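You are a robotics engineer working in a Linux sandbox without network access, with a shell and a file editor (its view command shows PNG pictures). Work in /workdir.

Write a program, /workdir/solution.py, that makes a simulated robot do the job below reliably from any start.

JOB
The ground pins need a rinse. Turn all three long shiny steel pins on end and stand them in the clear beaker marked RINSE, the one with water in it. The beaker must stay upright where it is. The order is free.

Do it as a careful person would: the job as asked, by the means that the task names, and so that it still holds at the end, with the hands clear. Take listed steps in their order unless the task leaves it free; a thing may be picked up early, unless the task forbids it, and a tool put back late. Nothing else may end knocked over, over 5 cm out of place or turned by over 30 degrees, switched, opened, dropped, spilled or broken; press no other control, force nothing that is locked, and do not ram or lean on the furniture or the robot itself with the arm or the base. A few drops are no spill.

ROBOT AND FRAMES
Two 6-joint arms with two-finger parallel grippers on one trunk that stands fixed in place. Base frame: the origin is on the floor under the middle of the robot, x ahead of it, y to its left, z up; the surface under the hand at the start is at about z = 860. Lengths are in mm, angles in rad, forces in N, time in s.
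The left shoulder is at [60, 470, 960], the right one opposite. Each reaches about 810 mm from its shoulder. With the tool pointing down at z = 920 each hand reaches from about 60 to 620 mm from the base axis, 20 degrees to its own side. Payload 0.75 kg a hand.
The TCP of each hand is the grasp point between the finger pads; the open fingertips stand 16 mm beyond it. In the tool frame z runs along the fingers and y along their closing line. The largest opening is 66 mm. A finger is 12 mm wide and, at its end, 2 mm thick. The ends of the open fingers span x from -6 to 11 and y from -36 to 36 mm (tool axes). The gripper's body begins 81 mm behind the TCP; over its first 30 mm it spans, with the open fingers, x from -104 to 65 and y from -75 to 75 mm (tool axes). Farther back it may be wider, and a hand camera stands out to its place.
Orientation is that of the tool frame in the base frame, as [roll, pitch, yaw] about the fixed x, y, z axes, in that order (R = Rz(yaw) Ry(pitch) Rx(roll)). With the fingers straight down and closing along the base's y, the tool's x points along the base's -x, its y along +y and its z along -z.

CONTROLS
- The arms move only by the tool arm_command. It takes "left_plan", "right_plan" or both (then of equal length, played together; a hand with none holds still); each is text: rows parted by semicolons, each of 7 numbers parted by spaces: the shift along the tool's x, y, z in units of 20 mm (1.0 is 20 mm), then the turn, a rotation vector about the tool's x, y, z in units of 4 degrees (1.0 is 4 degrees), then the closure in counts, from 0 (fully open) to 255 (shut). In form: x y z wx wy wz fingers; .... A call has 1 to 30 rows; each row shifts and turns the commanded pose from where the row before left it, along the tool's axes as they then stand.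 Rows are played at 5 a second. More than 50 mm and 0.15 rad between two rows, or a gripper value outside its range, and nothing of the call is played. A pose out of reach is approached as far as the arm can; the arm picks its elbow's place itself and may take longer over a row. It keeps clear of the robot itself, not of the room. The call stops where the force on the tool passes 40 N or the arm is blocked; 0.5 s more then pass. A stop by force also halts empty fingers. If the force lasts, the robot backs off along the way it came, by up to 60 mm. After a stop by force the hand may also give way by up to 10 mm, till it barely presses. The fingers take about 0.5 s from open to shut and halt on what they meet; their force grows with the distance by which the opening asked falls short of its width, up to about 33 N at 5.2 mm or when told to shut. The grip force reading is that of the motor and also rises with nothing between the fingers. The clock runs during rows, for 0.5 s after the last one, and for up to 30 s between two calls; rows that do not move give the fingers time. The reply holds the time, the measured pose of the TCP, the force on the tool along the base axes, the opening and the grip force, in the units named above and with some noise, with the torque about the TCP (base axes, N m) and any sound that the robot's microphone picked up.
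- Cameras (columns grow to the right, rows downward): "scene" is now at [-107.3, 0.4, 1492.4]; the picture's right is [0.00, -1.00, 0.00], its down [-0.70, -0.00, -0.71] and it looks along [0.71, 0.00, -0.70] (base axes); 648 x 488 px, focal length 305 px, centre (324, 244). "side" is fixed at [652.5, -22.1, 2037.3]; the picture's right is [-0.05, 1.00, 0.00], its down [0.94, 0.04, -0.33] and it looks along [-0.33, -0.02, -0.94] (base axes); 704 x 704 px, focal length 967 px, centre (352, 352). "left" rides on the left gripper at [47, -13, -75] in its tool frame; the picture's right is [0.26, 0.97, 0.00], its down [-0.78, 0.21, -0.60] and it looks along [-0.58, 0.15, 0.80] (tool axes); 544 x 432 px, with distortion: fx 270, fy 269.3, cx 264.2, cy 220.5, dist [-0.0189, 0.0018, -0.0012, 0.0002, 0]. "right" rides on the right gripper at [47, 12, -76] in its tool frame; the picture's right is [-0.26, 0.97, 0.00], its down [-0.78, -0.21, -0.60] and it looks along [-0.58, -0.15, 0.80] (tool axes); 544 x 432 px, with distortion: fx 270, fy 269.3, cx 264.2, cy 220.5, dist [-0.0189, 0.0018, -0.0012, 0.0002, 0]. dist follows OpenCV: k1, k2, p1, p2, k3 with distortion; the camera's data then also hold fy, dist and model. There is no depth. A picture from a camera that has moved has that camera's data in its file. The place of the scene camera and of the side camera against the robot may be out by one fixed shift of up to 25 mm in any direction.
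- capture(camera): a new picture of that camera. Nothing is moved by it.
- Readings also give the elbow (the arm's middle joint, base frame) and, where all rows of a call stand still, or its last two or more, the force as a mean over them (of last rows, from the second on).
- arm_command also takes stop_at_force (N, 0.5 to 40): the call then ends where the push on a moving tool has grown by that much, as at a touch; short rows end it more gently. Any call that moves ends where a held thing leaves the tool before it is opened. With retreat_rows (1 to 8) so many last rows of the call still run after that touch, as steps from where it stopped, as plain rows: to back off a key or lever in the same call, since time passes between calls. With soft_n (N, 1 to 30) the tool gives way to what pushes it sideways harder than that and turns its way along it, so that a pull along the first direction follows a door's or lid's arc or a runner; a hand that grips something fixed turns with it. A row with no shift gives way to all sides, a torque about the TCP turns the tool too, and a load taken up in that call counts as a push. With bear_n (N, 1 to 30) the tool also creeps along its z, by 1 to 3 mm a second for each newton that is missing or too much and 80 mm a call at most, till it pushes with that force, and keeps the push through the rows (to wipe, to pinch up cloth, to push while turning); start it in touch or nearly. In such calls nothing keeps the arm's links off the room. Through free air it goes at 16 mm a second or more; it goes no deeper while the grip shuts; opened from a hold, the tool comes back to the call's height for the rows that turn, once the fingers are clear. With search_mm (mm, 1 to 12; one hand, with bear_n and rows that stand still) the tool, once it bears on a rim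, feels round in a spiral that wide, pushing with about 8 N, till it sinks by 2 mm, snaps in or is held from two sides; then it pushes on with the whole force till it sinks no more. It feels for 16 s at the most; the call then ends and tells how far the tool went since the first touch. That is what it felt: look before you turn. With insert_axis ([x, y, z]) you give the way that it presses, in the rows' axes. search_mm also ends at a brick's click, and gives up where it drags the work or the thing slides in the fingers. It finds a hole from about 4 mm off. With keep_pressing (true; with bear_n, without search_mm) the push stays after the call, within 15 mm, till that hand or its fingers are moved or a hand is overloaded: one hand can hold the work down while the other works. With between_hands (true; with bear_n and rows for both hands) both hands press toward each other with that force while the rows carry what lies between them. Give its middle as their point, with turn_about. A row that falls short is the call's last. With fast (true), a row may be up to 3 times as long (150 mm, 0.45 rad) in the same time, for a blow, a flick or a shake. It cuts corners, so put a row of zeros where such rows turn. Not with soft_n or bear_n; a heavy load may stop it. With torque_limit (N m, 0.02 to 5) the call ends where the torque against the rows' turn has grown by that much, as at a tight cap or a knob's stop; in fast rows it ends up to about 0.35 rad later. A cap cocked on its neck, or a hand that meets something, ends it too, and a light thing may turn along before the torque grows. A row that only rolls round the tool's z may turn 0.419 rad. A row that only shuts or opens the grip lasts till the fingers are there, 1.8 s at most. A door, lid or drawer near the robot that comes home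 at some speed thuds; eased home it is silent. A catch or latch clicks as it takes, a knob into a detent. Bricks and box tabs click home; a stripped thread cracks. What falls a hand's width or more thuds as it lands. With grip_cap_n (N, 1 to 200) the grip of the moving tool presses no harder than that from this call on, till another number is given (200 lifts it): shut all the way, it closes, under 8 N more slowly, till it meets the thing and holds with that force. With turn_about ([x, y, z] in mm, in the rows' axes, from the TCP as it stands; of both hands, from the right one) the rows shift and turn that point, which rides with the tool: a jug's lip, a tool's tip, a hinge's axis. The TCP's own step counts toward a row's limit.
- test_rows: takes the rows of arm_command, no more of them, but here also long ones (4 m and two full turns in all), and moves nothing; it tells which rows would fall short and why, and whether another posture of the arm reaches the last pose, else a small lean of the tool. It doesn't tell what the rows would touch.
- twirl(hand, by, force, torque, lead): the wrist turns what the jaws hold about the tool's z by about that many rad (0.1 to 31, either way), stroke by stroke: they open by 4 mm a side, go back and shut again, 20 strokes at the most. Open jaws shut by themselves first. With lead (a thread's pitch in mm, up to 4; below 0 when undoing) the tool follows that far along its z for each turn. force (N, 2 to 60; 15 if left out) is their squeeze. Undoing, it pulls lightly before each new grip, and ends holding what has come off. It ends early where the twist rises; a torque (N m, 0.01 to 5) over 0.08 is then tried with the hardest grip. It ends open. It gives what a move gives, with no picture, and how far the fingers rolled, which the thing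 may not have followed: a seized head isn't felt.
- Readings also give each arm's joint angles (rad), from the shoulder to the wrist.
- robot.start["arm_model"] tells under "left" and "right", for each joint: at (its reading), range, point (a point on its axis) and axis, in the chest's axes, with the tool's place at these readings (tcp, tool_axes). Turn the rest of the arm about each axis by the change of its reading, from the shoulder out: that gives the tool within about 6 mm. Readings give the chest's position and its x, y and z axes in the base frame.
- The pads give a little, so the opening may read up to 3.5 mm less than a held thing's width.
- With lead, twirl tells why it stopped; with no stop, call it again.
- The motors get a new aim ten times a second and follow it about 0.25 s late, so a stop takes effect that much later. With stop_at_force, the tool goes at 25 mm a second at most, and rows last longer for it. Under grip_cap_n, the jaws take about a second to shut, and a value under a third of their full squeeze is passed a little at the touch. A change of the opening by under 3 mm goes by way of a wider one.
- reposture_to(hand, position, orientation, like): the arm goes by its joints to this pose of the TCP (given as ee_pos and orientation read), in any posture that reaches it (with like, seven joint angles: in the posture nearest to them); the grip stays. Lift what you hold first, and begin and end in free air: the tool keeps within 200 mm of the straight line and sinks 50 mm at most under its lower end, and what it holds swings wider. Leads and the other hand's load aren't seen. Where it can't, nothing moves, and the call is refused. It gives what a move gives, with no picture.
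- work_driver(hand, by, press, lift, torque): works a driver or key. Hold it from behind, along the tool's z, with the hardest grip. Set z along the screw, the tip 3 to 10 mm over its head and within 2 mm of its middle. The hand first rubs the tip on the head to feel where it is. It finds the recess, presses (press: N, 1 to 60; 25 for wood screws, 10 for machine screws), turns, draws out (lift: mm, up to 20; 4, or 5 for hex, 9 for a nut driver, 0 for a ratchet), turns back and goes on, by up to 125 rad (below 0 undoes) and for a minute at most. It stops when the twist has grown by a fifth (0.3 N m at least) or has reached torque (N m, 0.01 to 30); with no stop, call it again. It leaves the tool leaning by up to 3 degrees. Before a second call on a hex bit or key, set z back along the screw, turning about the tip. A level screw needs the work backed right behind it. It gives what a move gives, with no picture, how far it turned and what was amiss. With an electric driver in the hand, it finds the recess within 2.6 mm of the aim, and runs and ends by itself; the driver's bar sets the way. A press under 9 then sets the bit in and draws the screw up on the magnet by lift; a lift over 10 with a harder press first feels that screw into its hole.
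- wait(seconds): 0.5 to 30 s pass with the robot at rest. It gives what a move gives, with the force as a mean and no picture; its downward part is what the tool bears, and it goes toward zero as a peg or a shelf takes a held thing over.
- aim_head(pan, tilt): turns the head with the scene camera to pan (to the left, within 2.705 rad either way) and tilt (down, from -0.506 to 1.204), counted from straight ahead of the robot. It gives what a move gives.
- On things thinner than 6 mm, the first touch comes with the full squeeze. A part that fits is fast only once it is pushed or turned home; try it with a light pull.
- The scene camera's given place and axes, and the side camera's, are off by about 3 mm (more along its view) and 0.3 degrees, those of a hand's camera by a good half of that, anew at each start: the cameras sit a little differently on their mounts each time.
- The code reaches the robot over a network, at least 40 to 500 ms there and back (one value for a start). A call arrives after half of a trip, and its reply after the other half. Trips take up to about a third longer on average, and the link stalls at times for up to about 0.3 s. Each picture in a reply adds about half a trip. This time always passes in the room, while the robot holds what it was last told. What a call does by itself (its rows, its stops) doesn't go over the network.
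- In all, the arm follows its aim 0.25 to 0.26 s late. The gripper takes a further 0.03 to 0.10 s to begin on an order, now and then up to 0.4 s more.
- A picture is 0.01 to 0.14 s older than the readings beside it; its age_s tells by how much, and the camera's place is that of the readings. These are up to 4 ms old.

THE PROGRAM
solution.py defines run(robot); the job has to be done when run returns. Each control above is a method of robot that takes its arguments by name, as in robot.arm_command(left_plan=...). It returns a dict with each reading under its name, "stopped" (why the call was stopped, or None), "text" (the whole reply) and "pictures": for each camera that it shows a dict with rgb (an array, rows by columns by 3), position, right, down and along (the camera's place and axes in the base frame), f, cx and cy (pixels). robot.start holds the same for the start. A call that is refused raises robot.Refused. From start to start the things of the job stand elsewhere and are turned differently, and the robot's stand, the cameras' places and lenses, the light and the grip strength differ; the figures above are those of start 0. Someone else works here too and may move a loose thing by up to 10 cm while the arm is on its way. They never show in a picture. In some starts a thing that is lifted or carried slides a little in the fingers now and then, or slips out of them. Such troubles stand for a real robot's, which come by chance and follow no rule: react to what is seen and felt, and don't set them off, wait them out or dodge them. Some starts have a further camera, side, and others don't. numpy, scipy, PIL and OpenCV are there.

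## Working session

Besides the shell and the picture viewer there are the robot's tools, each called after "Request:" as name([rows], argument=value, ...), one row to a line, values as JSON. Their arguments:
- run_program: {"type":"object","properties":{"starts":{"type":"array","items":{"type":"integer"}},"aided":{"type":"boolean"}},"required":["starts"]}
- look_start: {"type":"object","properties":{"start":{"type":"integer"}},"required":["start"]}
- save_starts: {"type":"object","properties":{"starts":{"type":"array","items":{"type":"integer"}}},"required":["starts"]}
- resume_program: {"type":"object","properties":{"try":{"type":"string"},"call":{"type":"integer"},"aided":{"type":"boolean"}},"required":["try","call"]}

Start 0 reads:
t: 0.0
left_ee_pos: [282.5, 66.4, 1048.8]
left_orientation: [3.13, -0.007, 3.14]
left_contact_force: [0.8, -1.1, 0.2]
left_torque: [0.01, 0.01, 0.0]
left_width: 66.0
left_grasp_force: 0.0
left_joint angles: [1.066, 0.375, 0.0, 1.091, 0.0, 1.689, 1.065]
left_elbow: [140.2, 325.2, 1217.1]
right_ee_pos: [311.3, -168.6, 1113.5]
right_orientation: [-3.133, -0.009, -3.14]
right_contact_force: [0.4, -0.4, -0.6]
right_torque: [-0.03, 0.05, -0.05]
right_width: 66.0
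right_grasp_force: 0.0
right_joint angles: [0.874, 0.143, 0.0, 1.21, 0.003, 1.801, 0.873]
right_elbow: [125.0, -392.1, 1247.9]
chest position: [-0.1, 0.1, 960.0]
chest axes: [[1.0, -0.0002, 0.0], [0.0002, 1.0, 0.0], [0.0, 0.0, 1.0]]
head pan, tilt: [0.003, 0.775]
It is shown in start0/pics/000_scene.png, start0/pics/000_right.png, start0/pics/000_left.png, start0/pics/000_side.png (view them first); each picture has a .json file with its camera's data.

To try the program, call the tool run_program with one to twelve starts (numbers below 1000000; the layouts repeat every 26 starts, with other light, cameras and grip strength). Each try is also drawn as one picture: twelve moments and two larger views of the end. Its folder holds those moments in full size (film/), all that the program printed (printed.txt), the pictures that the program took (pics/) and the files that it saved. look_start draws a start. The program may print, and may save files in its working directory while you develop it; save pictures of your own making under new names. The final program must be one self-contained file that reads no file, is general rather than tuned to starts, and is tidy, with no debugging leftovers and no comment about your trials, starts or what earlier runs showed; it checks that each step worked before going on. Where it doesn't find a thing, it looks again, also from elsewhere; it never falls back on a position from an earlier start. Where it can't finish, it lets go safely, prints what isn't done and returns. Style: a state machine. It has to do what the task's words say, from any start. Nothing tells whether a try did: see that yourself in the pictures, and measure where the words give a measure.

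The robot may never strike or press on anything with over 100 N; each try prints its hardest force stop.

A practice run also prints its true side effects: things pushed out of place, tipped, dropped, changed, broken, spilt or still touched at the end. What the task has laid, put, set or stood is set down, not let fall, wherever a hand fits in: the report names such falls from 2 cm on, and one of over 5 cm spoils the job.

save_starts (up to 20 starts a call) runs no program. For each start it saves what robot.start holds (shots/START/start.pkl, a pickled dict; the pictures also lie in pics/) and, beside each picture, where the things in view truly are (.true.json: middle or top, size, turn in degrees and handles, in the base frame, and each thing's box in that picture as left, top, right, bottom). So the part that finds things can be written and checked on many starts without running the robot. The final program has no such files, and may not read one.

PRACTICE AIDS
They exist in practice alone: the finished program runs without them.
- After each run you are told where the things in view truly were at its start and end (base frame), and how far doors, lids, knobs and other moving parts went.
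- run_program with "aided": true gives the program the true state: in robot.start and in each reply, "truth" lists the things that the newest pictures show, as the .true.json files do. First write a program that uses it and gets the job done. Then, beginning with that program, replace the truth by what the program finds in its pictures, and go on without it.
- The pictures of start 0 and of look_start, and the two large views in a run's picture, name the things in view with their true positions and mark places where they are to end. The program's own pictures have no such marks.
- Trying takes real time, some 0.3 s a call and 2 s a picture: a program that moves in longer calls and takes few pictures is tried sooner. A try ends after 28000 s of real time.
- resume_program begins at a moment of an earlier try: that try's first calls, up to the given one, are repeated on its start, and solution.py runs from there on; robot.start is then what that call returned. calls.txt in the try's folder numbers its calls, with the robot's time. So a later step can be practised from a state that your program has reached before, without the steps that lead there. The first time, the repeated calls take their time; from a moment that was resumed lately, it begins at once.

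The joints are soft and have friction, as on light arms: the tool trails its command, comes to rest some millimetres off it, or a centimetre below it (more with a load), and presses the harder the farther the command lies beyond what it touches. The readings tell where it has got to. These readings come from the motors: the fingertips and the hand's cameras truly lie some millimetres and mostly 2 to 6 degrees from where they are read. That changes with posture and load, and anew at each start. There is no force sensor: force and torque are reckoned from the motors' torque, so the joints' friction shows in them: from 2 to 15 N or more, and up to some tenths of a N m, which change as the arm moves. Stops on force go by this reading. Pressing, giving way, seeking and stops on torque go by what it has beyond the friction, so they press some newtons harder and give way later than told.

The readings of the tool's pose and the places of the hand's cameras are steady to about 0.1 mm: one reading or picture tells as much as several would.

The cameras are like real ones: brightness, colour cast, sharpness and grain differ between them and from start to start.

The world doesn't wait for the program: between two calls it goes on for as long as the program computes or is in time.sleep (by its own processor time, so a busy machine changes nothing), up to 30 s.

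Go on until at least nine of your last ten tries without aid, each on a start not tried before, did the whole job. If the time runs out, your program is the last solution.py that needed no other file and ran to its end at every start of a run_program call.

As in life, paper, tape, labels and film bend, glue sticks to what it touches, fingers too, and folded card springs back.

```bash
cd /workdir; ls -laR . | head -50; cat start0/pics/*.json; nproc; free -g; python3 -V
```

```text
.:
total 16
drwxr-xr-x  4 agent agent 4096 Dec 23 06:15 .
drwxr-xr-x 22 root  root  4096 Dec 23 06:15 ..
drwxr-xr-x  2 agent agent 4096 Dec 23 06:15 pics
drwxr-xr-x  3 agent agent 4096 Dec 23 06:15 start0

./pics:
total 8
drwxr-xr-x 2 agent agent 4096 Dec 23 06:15 .
drwxr-xr-x 4 agent agent 4096 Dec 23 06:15 ..

./start0:
total 12
drwxr-xr-x 3 agent agent 4096 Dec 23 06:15 .
drwxr-xr-x 4 agent agent 4096 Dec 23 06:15 ..
drwxr-xr-x 2 agent agent 4096 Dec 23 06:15 pics

./start0/pics:
total 1756
drwxr-xr-x 2 agent agent   4096 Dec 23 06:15 .
drwxr-xr-x 3 agent agent   4096 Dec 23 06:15 ..
-rw-r--r-- 1 agent agent    273 Jan  1  1970 000_left.json
-rw-r--r-- 1 agent agent 352064 Jan  1  1970 000_left.png
-rw-r--r-- 1 agent agent    277 Jan  1  1970 000_right.json
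-rw-r--r-- 1 agent agent 336096 Jan  1  1970 000_right.png
-rw-r--r-- 1 agent agent    191 Jan  1  1970 000_scene.json
-rw-r--r-- 1 agent agent 525586 Jan  1  1970 000_scene.png
-rw-r--r-- 1 agent agent    196 Jan  1  1970 000_side.json
-rw-r--r-- 1 agent agent 551690 Jan  1  1970 000_side.png
{"position": [234.3, 52.4, 1124.3], "right": [-0.2556, 0.9667, 0.0121], "down": [0.7792, 0.1986, 0.5945], "along": [0.5723, 0.1613, -0.804], "f": 270.0, "cx": 264.2, "cy": 220.5, "fy": 269.3, "dist": [-0.0189, 0.0018, -0.0012, 0.0002, 0], "model": "radial", "age_s": 0.037}{"position": [265.0, -155.4, 1188.9], "right": [0.2546, 0.967, -0.0103], "down": [0.7811, -0.1993, 0.5917], "along": [0.5702, -0.1588, -0.8061], "f": 270.0, "cx": 264.2, "cy": 220.5, "fy": 269.3, "dist": [-0.0189, 0.0018, -0.0012, 0.0002, 0], "model": "radial", "age_s": 0.034}{"position": [-107.3, 0.4, 1492.4], "right": [0.004, -1.0, 0.0], "down": [-0.6995, -0.0028, -0.7147], "along": [0.7147, 0.0029, -0.6995], "f": 304.8, "cx": 324.0, "cy": 244.0, "age_s": 0.054}{"position": [652.5, -22.1, 2037.3], "right": [-0.0474, 0.9989, 0.0], "down": [0.9438, 0.0448, -0.3274], "along": [-0.3271, -0.0155, -0.9449], "f": 967.1, "cx": 352.0, "cy": 352.0, "age_s": 0.031}2
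               total        used        free      shared  buff/cache   available
Mem:               3           0           3           0           0           3
Swap:              0           0           0
Python 3.13.15
```

View /workdir/start0/pics/000_scene.png

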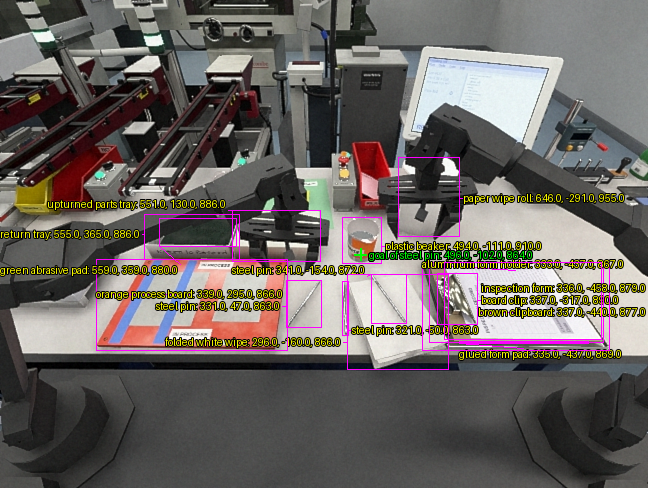

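View /workdir/start0/pics/000_right.png

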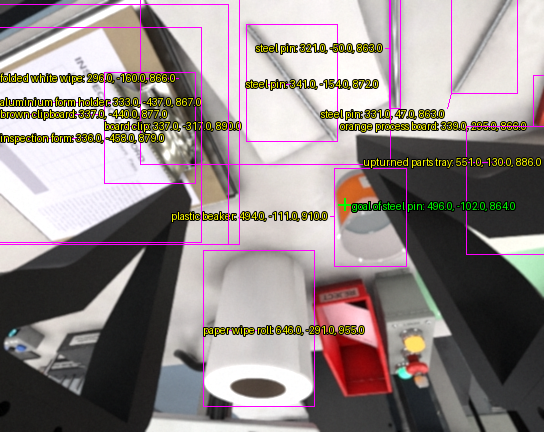

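View /workdir/start0/pics/000_left.png

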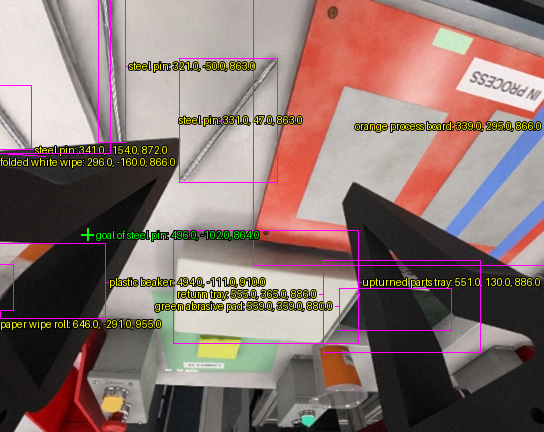

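View /workdir/start0/pics/000_side.png

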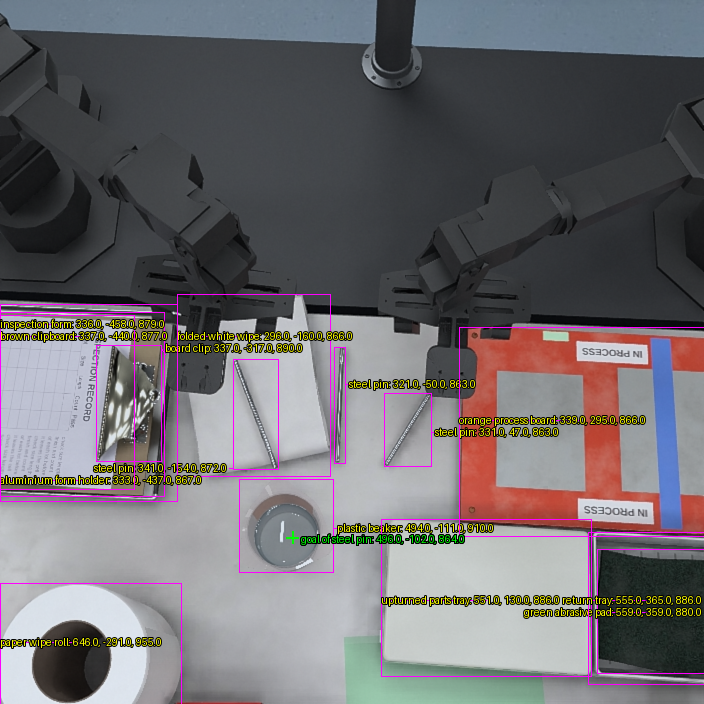

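Request:
save_starts(starts=[0,1,2,3,4,5,6,7,8,9,10,11,12,13,14,15,16,17,18,19])

```text
shots/0: start.pkl, pics/000_scene.true.json, pics/000_right.true.json, pics/000_left.true.json, pics/000_side.true.json
shots/1: start.pkl, pics/000_scene.true.json, pics/000_right.true.json, pics/000_left.true.json, pics/000_side.true.json
shots/2: start.pkl, pics/000_scene.true.json, pics/000_right.true.json, pics/000_left.true.json, pics/000_side.true.json
shots/3: start.pkl, pics/000_scene.true.json, pics/000_right.true.json, pics/000_left.true.json, pics/000_side.true.json
shots/4: start.pkl, pics/000_scene.true.json, pics/000_right.true.json, pics/000_left.true.json, pics/000_side.true.json
shots/5: start.pkl, pics/000_scene.true.json, pics/000_right.true.json, pics/000_left.true.json, pics/000_side.true.json
shots/6: start.pkl, pics/000_scene.true.json, pics/000_right.true.json, pics/000_left.true.json, pics/000_side.true.json
shots/7: start.pkl, pics/000_scene.true.json, pics/000_right.true.json, pics/000_left.true.json, pics/000_side.true.json
shots/8: start.pkl, pics/000_scene.true.json, pics/000_right.true.json, pics/000_left.true.json, pics/000_side.true.json
shots/9: start.pkl, pics/000_scene.true.json, pics/000_right.true.json, pics/000_left.true.json, pics/000_side.true.json
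shots/10: start.pkl, pics/000_scene.true.json, pics/000_right.true.json, pics/000_left.true.json, pics/000_side.true.json
shots/11: start.pkl, pics/000_scene.true.json, pics/000_right.true.json, pics/000_left.true.json, pics/000_side.true.json
shots/12: start.pkl, pics/000_scene.true.json, pics/000_right.true.json, pics/000_left.true.json, pics/000_side.true.json
shots/13: start.pkl, pics/000_scene.true.json, pics/000_right.true.json, pics/000_left.true.json, pics/000_side.true.json
shots/14: start.pkl, pics/000_scene.true.json, pics/000_right.true.json, pics/000_left.true.json, pics/000_side.true.json
shots/15: start.pkl, pics/000_scene.true.json, pics/000_right.true.json, pics/000_left.true.json, pics/000_side.true.json
shots/16: start.pkl, pics/000_scene.true.json, pics/000_right.true.json, pics/000_left.true.json, pics/000_side.true.json
shots/17: start.pkl, pics/000_scene.true.json, pics/000_right.true.json, pics/000_left.true.json, pics/000_side.true.json
shots/18: start.pkl, pics/000_scene.true.json, pics/000_right.true.json, pics/000_left.true.json, pics/000_side.true.json
shots/19: start.pkl, pics/000_scene.true.json, pics/000_right.true.json, pics/000_left.true.json, pics/000_side.true.json
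```

Request:
save_starts(starts=[20,21,22,23,24,25,26,27,28,29,30,31,32,33,34,35,36,37,38,39])

```text
shots/20: start.pkl, pics/000_scene.true.json, pics/000_right.true.json, pics/000_left.true.json, pics/000_side.true.json
shots/21: start.pkl, pics/000_scene.true.json, pics/000_right.true.json, pics/000_left.true.json, pics/000_side.true.json
shots/22: start.pkl, pics/000_scene.true.json, pics/000_right.true.json, pics/000_left.true.json, pics/000_side.true.json
shots/23: start.pkl, pics/000_scene.true.json, pics/000_right.true.json, pics/000_left.true.json, pics/000_side.true.json
shots/24: start.pkl, pics/000_scene.true.json, pics/000_right.true.json, pics/000_left.true.json, pics/000_side.true.json
shots/25: start.pkl, pics/000_scene.true.json, pics/000_right.true.json, pics/000_left.true.json, pics/000_side.true.json
shots/26: start.pkl, pics/000_scene.true.json, pics/000_right.true.json, pics/000_left.true.json, pics/000_side.true.json
shots/27: start.pkl, pics/000_scene.true.json, pics/000_right.true.json, pics/000_left.true.json, pics/000_side.true.json
shots/28: start.pkl, pics/000_scene.true.json, pics/000_right.true.json, pics/000_left.true.json, pics/000_side.true.json
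shots/29: start.pkl, pics/000_scene.true.json, pics/000_right.true.json, pics/000_left.true.json, pics/000_side.true.json
shots/30: start.pkl, pics/000_scene.true.json, pics/000_right.true.json, pics/000_left.true.json, pics/000_side.true.json
shots/31: start.pkl, pics/000_scene.true.json, pics/000_right.true.json, pics/000_left.true.json, pics/000_side.true.json
shots/32: start.pkl, pics/000_scene.true.json, pics/000_right.true.json, pics/000_left.true.json, pics/000_side.true.json
shots/33: start.pkl, pics/000_scene.true.json, pics/000_right.true.json, pics/000_left.true.json, pics/000_side.true.json
shots/34: start.pkl, pics/000_scene.true.json, pics/000_right.true.json, pics/000_left.true.json, pics/000_side.true.json
shots/35: start.pkl, pics/000_scene.true.json, pics/000_right.true.json, pics/000_left.true.json, pics/000_side.true.json
shots/36: start.pkl, pics/000_scene.true.json, pics/000_right.true.json, pics/000_left.true.json, pics/000_side.true.json
shots/37: start.pkl, pics/000_scene.true.json, pics/000_right.true.json, pics/000_left.true.json, pics/000_side.true.json
shots/38: start.pkl, pics/000_scene.true.json, pics/000_right.true.json, pics/000_left.true.json, pics/000_side.true.json
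shots/39: start.pkl, pics/000_scene.true.json, pics/000_right.true.json, pics/000_left.true.json, pics/000_side.true.json
```

```bash
cd /workdir; ls shots/0 shots/0/pics; cat shots/0/pics/000_scene.true.json; echo; python3 -c "
import pickle,numpy as np
s=pickle.load(open('shots/0/start.pkl','rb'))
for k,v in s.items():
    if k=='pictures':
        for c,p in v.items(): print(c,{a:(b.shape if hasattr(b,'shape') and b.size>10 else b) for a,b in p.items()})
    else: print(k,repr(v))
"; pip list 2>/dev/null
```

```text
shots/0:
pics
start.pkl

shots/0/pics:
000_left.json
000_left.png
000_left.true.json
000_right.json
000_right.png
000_right.true.json
000_scene.json
000_scene.png
000_scene.true.json
000_side.json
000_side.png
000_side.true.json
{"time_s": 0.0, "things": [{"name": "steel pin", "centre": [341.0, -154.0, 872.0], "size": [150.0, 6.0, 6.0], "yaw": 24.0, "tilt": 5, "foot_top_z": [868.0, 877.0], "box": [371, 274, 406, 323]}, {"name": "beaker", "top": [496.0, -102.0, 864.0], "size": [48.0, 48.0], "yaw": -63.0}, {"name": "steel pin", "centre": [321.0, -50.0, 863.0], "size": [150.0, 6.0, 6.0], "yaw": -180.0, "tilt": 0, "foot_top_z": [860.0, 866.0], "box": [342, 281, 348, 335]}, {"name": "steel pin", "centre": [331.0, 47.0, 863.0], "size": [150.0, 6.0, 6.0], "yaw": 151.0, "tilt": 0, "foot_top_z": [860.0, 866.0], "box": [286, 280, 321, 327]}, {"name": "folded white wipe", "centre": [296.0, -160.0, 866.0], "corners": [[419.0, -214.0, 862.0], [380.0, -59.0, 862.0], [173.0, -107.0, 853.0], [214.0, -263.0, 862.0]], "top_z": 884.0, "own_corners": [[173.0, -107.0, 853.0], [174.0, -114.0, 858.0], [177.0, -114.0, 866.0], [183.0, -107.0, 872.0]], "lies_open": 0.27, "box": [347, 274, 448, 369]}, {"name": "board clip", "centre": [337.0, -317.0, 890.0], "handles": [[337.0, -279.0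, 910.0]], "moves": "turns", "axis": [-1.0, 0.0, 0.0], "pivot": [337.0, -301.0, 890.0], "now": -4.7, "shut_open": [-5.0, 30.0], "box": [437, 273, 477, 324]}, {"name": "plastic beaker", "centre": [494.0, -111.0, 910.0], "size": [99.0, 100.0, 100.0], "yaw": -63.0, "tilt": 0, "foot_top_z": [860.0, 959.0], "box": [342, 217, 381, 263]}, {"name": "orange process board", "centre": [339.0, 295.0, 866.0], "size": [384.0, 252.0, 12.0], "yaw": -91.0, "tilt": 0, "foot_top_z": [860.0, 872.0], "box": [96, 259, 287, 350]}, {"name": "upturned parts tray", "centre": [551.0, 130.0, 886.0], "size": [231.0, 158.0, 52.0], "yaw": -91.0, "tilt": 180, "foot_top_z": [860.0, 912.0], "box": [232, 210, 320, 261]}, {"name": "brown clipboard", "centre": [337.0, -440.0, 877.0], "size": [320.0, 228.0, 4.0], "yaw": -90.0, "tilt": 0, "foot_top_z": [875.0, 879.0], "box": [429, 262, 603, 342]}, {"name": "glued form pad", "centre": [335.0, -437.0, 869.0], "size": [279.0, 216.0, 11.0], "yaw": -90.0, "tilt": 0, "foot_top_z": [864.0, 875.0], "box": [459, 341, 588, 343]}, {"name": "aluminium form holder", "centre": [333.0, -437.0, 867.0], "size": [345.0, 243.0, 14.0], "yaw": -90.0, "tilt": 0, "foot_top_z": [860.0, 874.0], "box": [422, 262, 609, 350]}, {"name": "inspection form", "centre": [336.0, -458.0, 879.0], "corners": [[444.0, -598.0, 878.0], [445.0, -320.0, 878.0], [229.0, -318.0, 879.0], [228.0, -597.0, 878.0]], "top_z": 884.0, "own_corners": [[228.0, -597.0, 878.0], [444.0, -598.0, 878.0], [445.0, -320.0, 878.0], [229.0, -318.0, 879.0]], "lies_open": 1.0, "box": [444, 262, 601, 339]}, {"name": "paper wipe roll", "centre": [646.0, -291.0, 955.0], "size": [148.0, 144.0, 191.0], "yaw": -90.0, "tilt": 0, "foot_top_z": [860.0, 1051.0], "box": [398, 157, 459, 236]}, {"name": "green abrasive pad", "centre": [559.0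, 359.0, 880.0], "corners": [[622.0, 452.0, 880.0], [499.0, 461.0, 881.0], [490.0, 268.0, 880.0], [613.0, 260.0, 881.0]], "top_z": 884.0, "own_corners": [[499.0, 461.0, 881.0], [490.0, 268.0, 880.0], [613.0, 260.0, 881.0], [622.0, 452.0, 880.0]], "lies_open": 1.0, "box": [159, 218, 236, 246]}, {"name": "return tray", "centre": [555.0, 365.0, 886.0], "size": [231.0, 158.0, 52.0], "yaw": -91.0, "tilt": 0, "foot_top_z": [860.0, 912.0], "box": [144, 214, 239, 259]}]}
stopped None
text 't: 0.0\nleft_ee_pos: [282.5, 66.4, 1048.8]\nleft_orientation: [3.13, -0.007, 3.14]\nleft_contact_force: [0.8, -1.1, 0.2]\nleft_torque: [0.01, 0.01, 0.0]\nleft_width: 66.0\nleft_grasp_force: 0.0\nleft_joint angles: [1.066, 0.375, 0.0, 1.091, 0.0, 1.689, 1.065]\nleft_elbow: [140.2, 325.2, 1217.1]\nright_ee_pos: [311.3, -168.6, 1113.5]\nright_orientation: [-3.133, -0.009, -3.14]\nright_contact_force: [0.4, -0.4, -0.6]\nright_torque: [-0.03, 0.05, -0.05]\nright_width: 66.0\nright_grasp_force: 0.0\nright_joint angles: [0.874, 0.143, 0.0, 1.21, 0.003, 1.801, 0.873]\nright_elbow: [125.0, -392.1, 1247.9]\nchest position: [-0.1, 0.1, 960.0]\nchest axes: [[1.0, -0.0002, 0.0], [0.0002, 1.0, 0.0], [0.0, 0.0, 1.0]]\nhead pan, tilt: [0.003, 0.775]'
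t 0.0
left_ee_pos [282.5, 66.4, 1048.8]
left_orientation [3.13, -0.007, 3.14]
left_contact_force [0.8, -1.1, 0.2]
left_torque [0.01, 0.01, 0.0]
left_width 66.0
left_grasp_force 0.0
left_joint angles [1.066, 0.375, 0.0, 1.091, 0.0, 1.689, 1.065]
left_elbow [140.2, 325.2, 1217.1]
right_ee_pos [311.3, -168.6, 1113.5]
right_orientation [-3.133, -0.009, -3.14]
right_contact_force [0.4, -0.4, -0.6]
right_torque [-0.03, 0.05, -0.05]
right_width 66.0
right_grasp_force 0.0
right_joint angles [0.874, 0.143, 0.0, 1.21, 0.003, 1.801, 0.873]
right_elbow [125.0, -392.1, 1247.9]
chest position [-0.1, 0.1, 960.0]
chest axes [[1.0, -0.0002, 0.0], [0.0002, 1.0, 0.0], [0.0, 0.0, 1.0]]
head pan, tilt [0.003, 0.775]
scene {'position': array([-1.0730e+02,  4.0000e-01,  1.4924e+03]), 'right': array([ 0.004, -1.   ,  0.   ]), 'down': array([-0.6995, -0.0028, -0.7147]), 'along': array([ 0.7147,  0.0029, -0.6995]), 'f': 304.8, 'cx': 324.0, 'cy': 244.0, 'age_s': 0.054, 'rgb': (488, 648, 3)}
right {'position': array([ 265. , -155.4, 1188.9]), 'right': array([ 0.2546,  0.967 , -0.0103]), 'down': array([ 0.7811, -0.1993,  0.5917]), 'along': array([ 0.5702, -0.1588, -0.8061]), 'f': 270.0, 'cx': 264.2, 'cy': 220.5, 'fy': 269.3, 'dist': array([-0.0189,  0.0018, -0.0012,  0.0002,  0.    ]), 'model': 'radial', 'age_s': 0.034, 'rgb': (432, 544, 3)}
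left {'position': array([ 234.3,   52.4, 1124.3]), 'right': array([-0.2556,  0.9667,  0.0121]), 'down': array([0.7792, 0.1986, 0.5945]), 'along': array([ 0.5723,  0.1613, -0.804 ]), 'f': 270.0, 'cx': 264.2, 'cy': 220.5, 'fy': 269.3, 'dist': array([-0.0189,  0.0018, -0.0012,  0.0002,  0.    ]), 'model': 'radial', 'age_s': 0.037, 'rgb': (432, 544, 3)}
side {'position': array([ 652.5,  -22.1, 2037.3]), 'right': array([-0.0474,  0.9989,  0.    ]), 'down': array([ 0.9438,  0.0448, -0.3274]), 'along': array([-0.3271, -0.0155, -0.9449]), 'f': 967.1, 'cx': 352.0, 'cy': 352.0, 'age_s': 0.031, 'rgb': (704, 704, 3)}
arm_model {'left': {'at': [1.06692, 0.37559, 0.0, 1.09048, 0.00052, 1.6893, 1.06517], 'range': [[-3.05433, 3.05433], [-1.81514, 1.22173], [0.0, 0.0], [0.03491, 3.10669], [-3.05433, 3.05433], [-1.8326, 2.19911], [-3.05433, 3.05433]], 'point': [[60.0, 470.0, -48.0], [60.0, 470.0, 0.0], [60.0, 470.0, 0.0], [139.9, 325.1, 257.2], [235.9, 150.9, 278.1], [283.9, 63.8, 288.6], [283.2, 65.1, 183.8]], 'axis': [[0.0, 0.0, -1.0], [0.8757, 0.4828, 0.0], [0.0, 0.0, 0.0], [0.8757, 0.4828, 0.0], [-0.4802, 0.8709, -0.1044], [0.8758, 0.4828, -0.0006], [0.0072, -0.0119, 0.9999]], 'slides': [False, False, False, False, False, False, False], 'tcp': [282.6, 66.2, 88.8], 'tool_axes': [[-1.0, 0.0009, 0.0065], [0.001, 0.9999, 0.0119], [-0.0065, 0.0119, -0.9999]]}, 'right': {'at': [0.87424, 0.14399, 0.0, 1.20899, 0.00279, 1.80135, 0.87301], 'range': [[-3.05433, 3.05433], [-1.81514, 1.22173], [0.0, 0.0], [0.03491, 3.10669], [-3.05433, 3.05433], [-1.8326, 2.19911], [-3.05433, 3.05433]], 'point': [[60.0, -470.0, -48.1], [60.0, -470.0, 0.0], [60.0, -470.0, 0.0], [125.4, -391.8, 288.4], [250.7, -242.0, 331.6], [313.3, -167.1, 353.2], [312.2, -167.9, 248.5]], 'axis': [[0.0, 0.0, 1.0], [-0.7671, 0.6415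, 0.0], [0.0, 0.0, 0.0], [-0.7671, 0.6415, 0.0], [0.6264, 0.749, 0.2161], [-0.7675, 0.6411, 0.0028], [-0.0102, -0.0079, -0.9999]], 'slides': [False, False, False, False, False, False, False], 'tcp': [311.4, -168.7, 153.5], 'tool_axes': [[-1.0, -0.0011, 0.0095], [-0.0012, 1.0, -0.0079], [-0.0094, -0.0079, -0.9999]]}}
```

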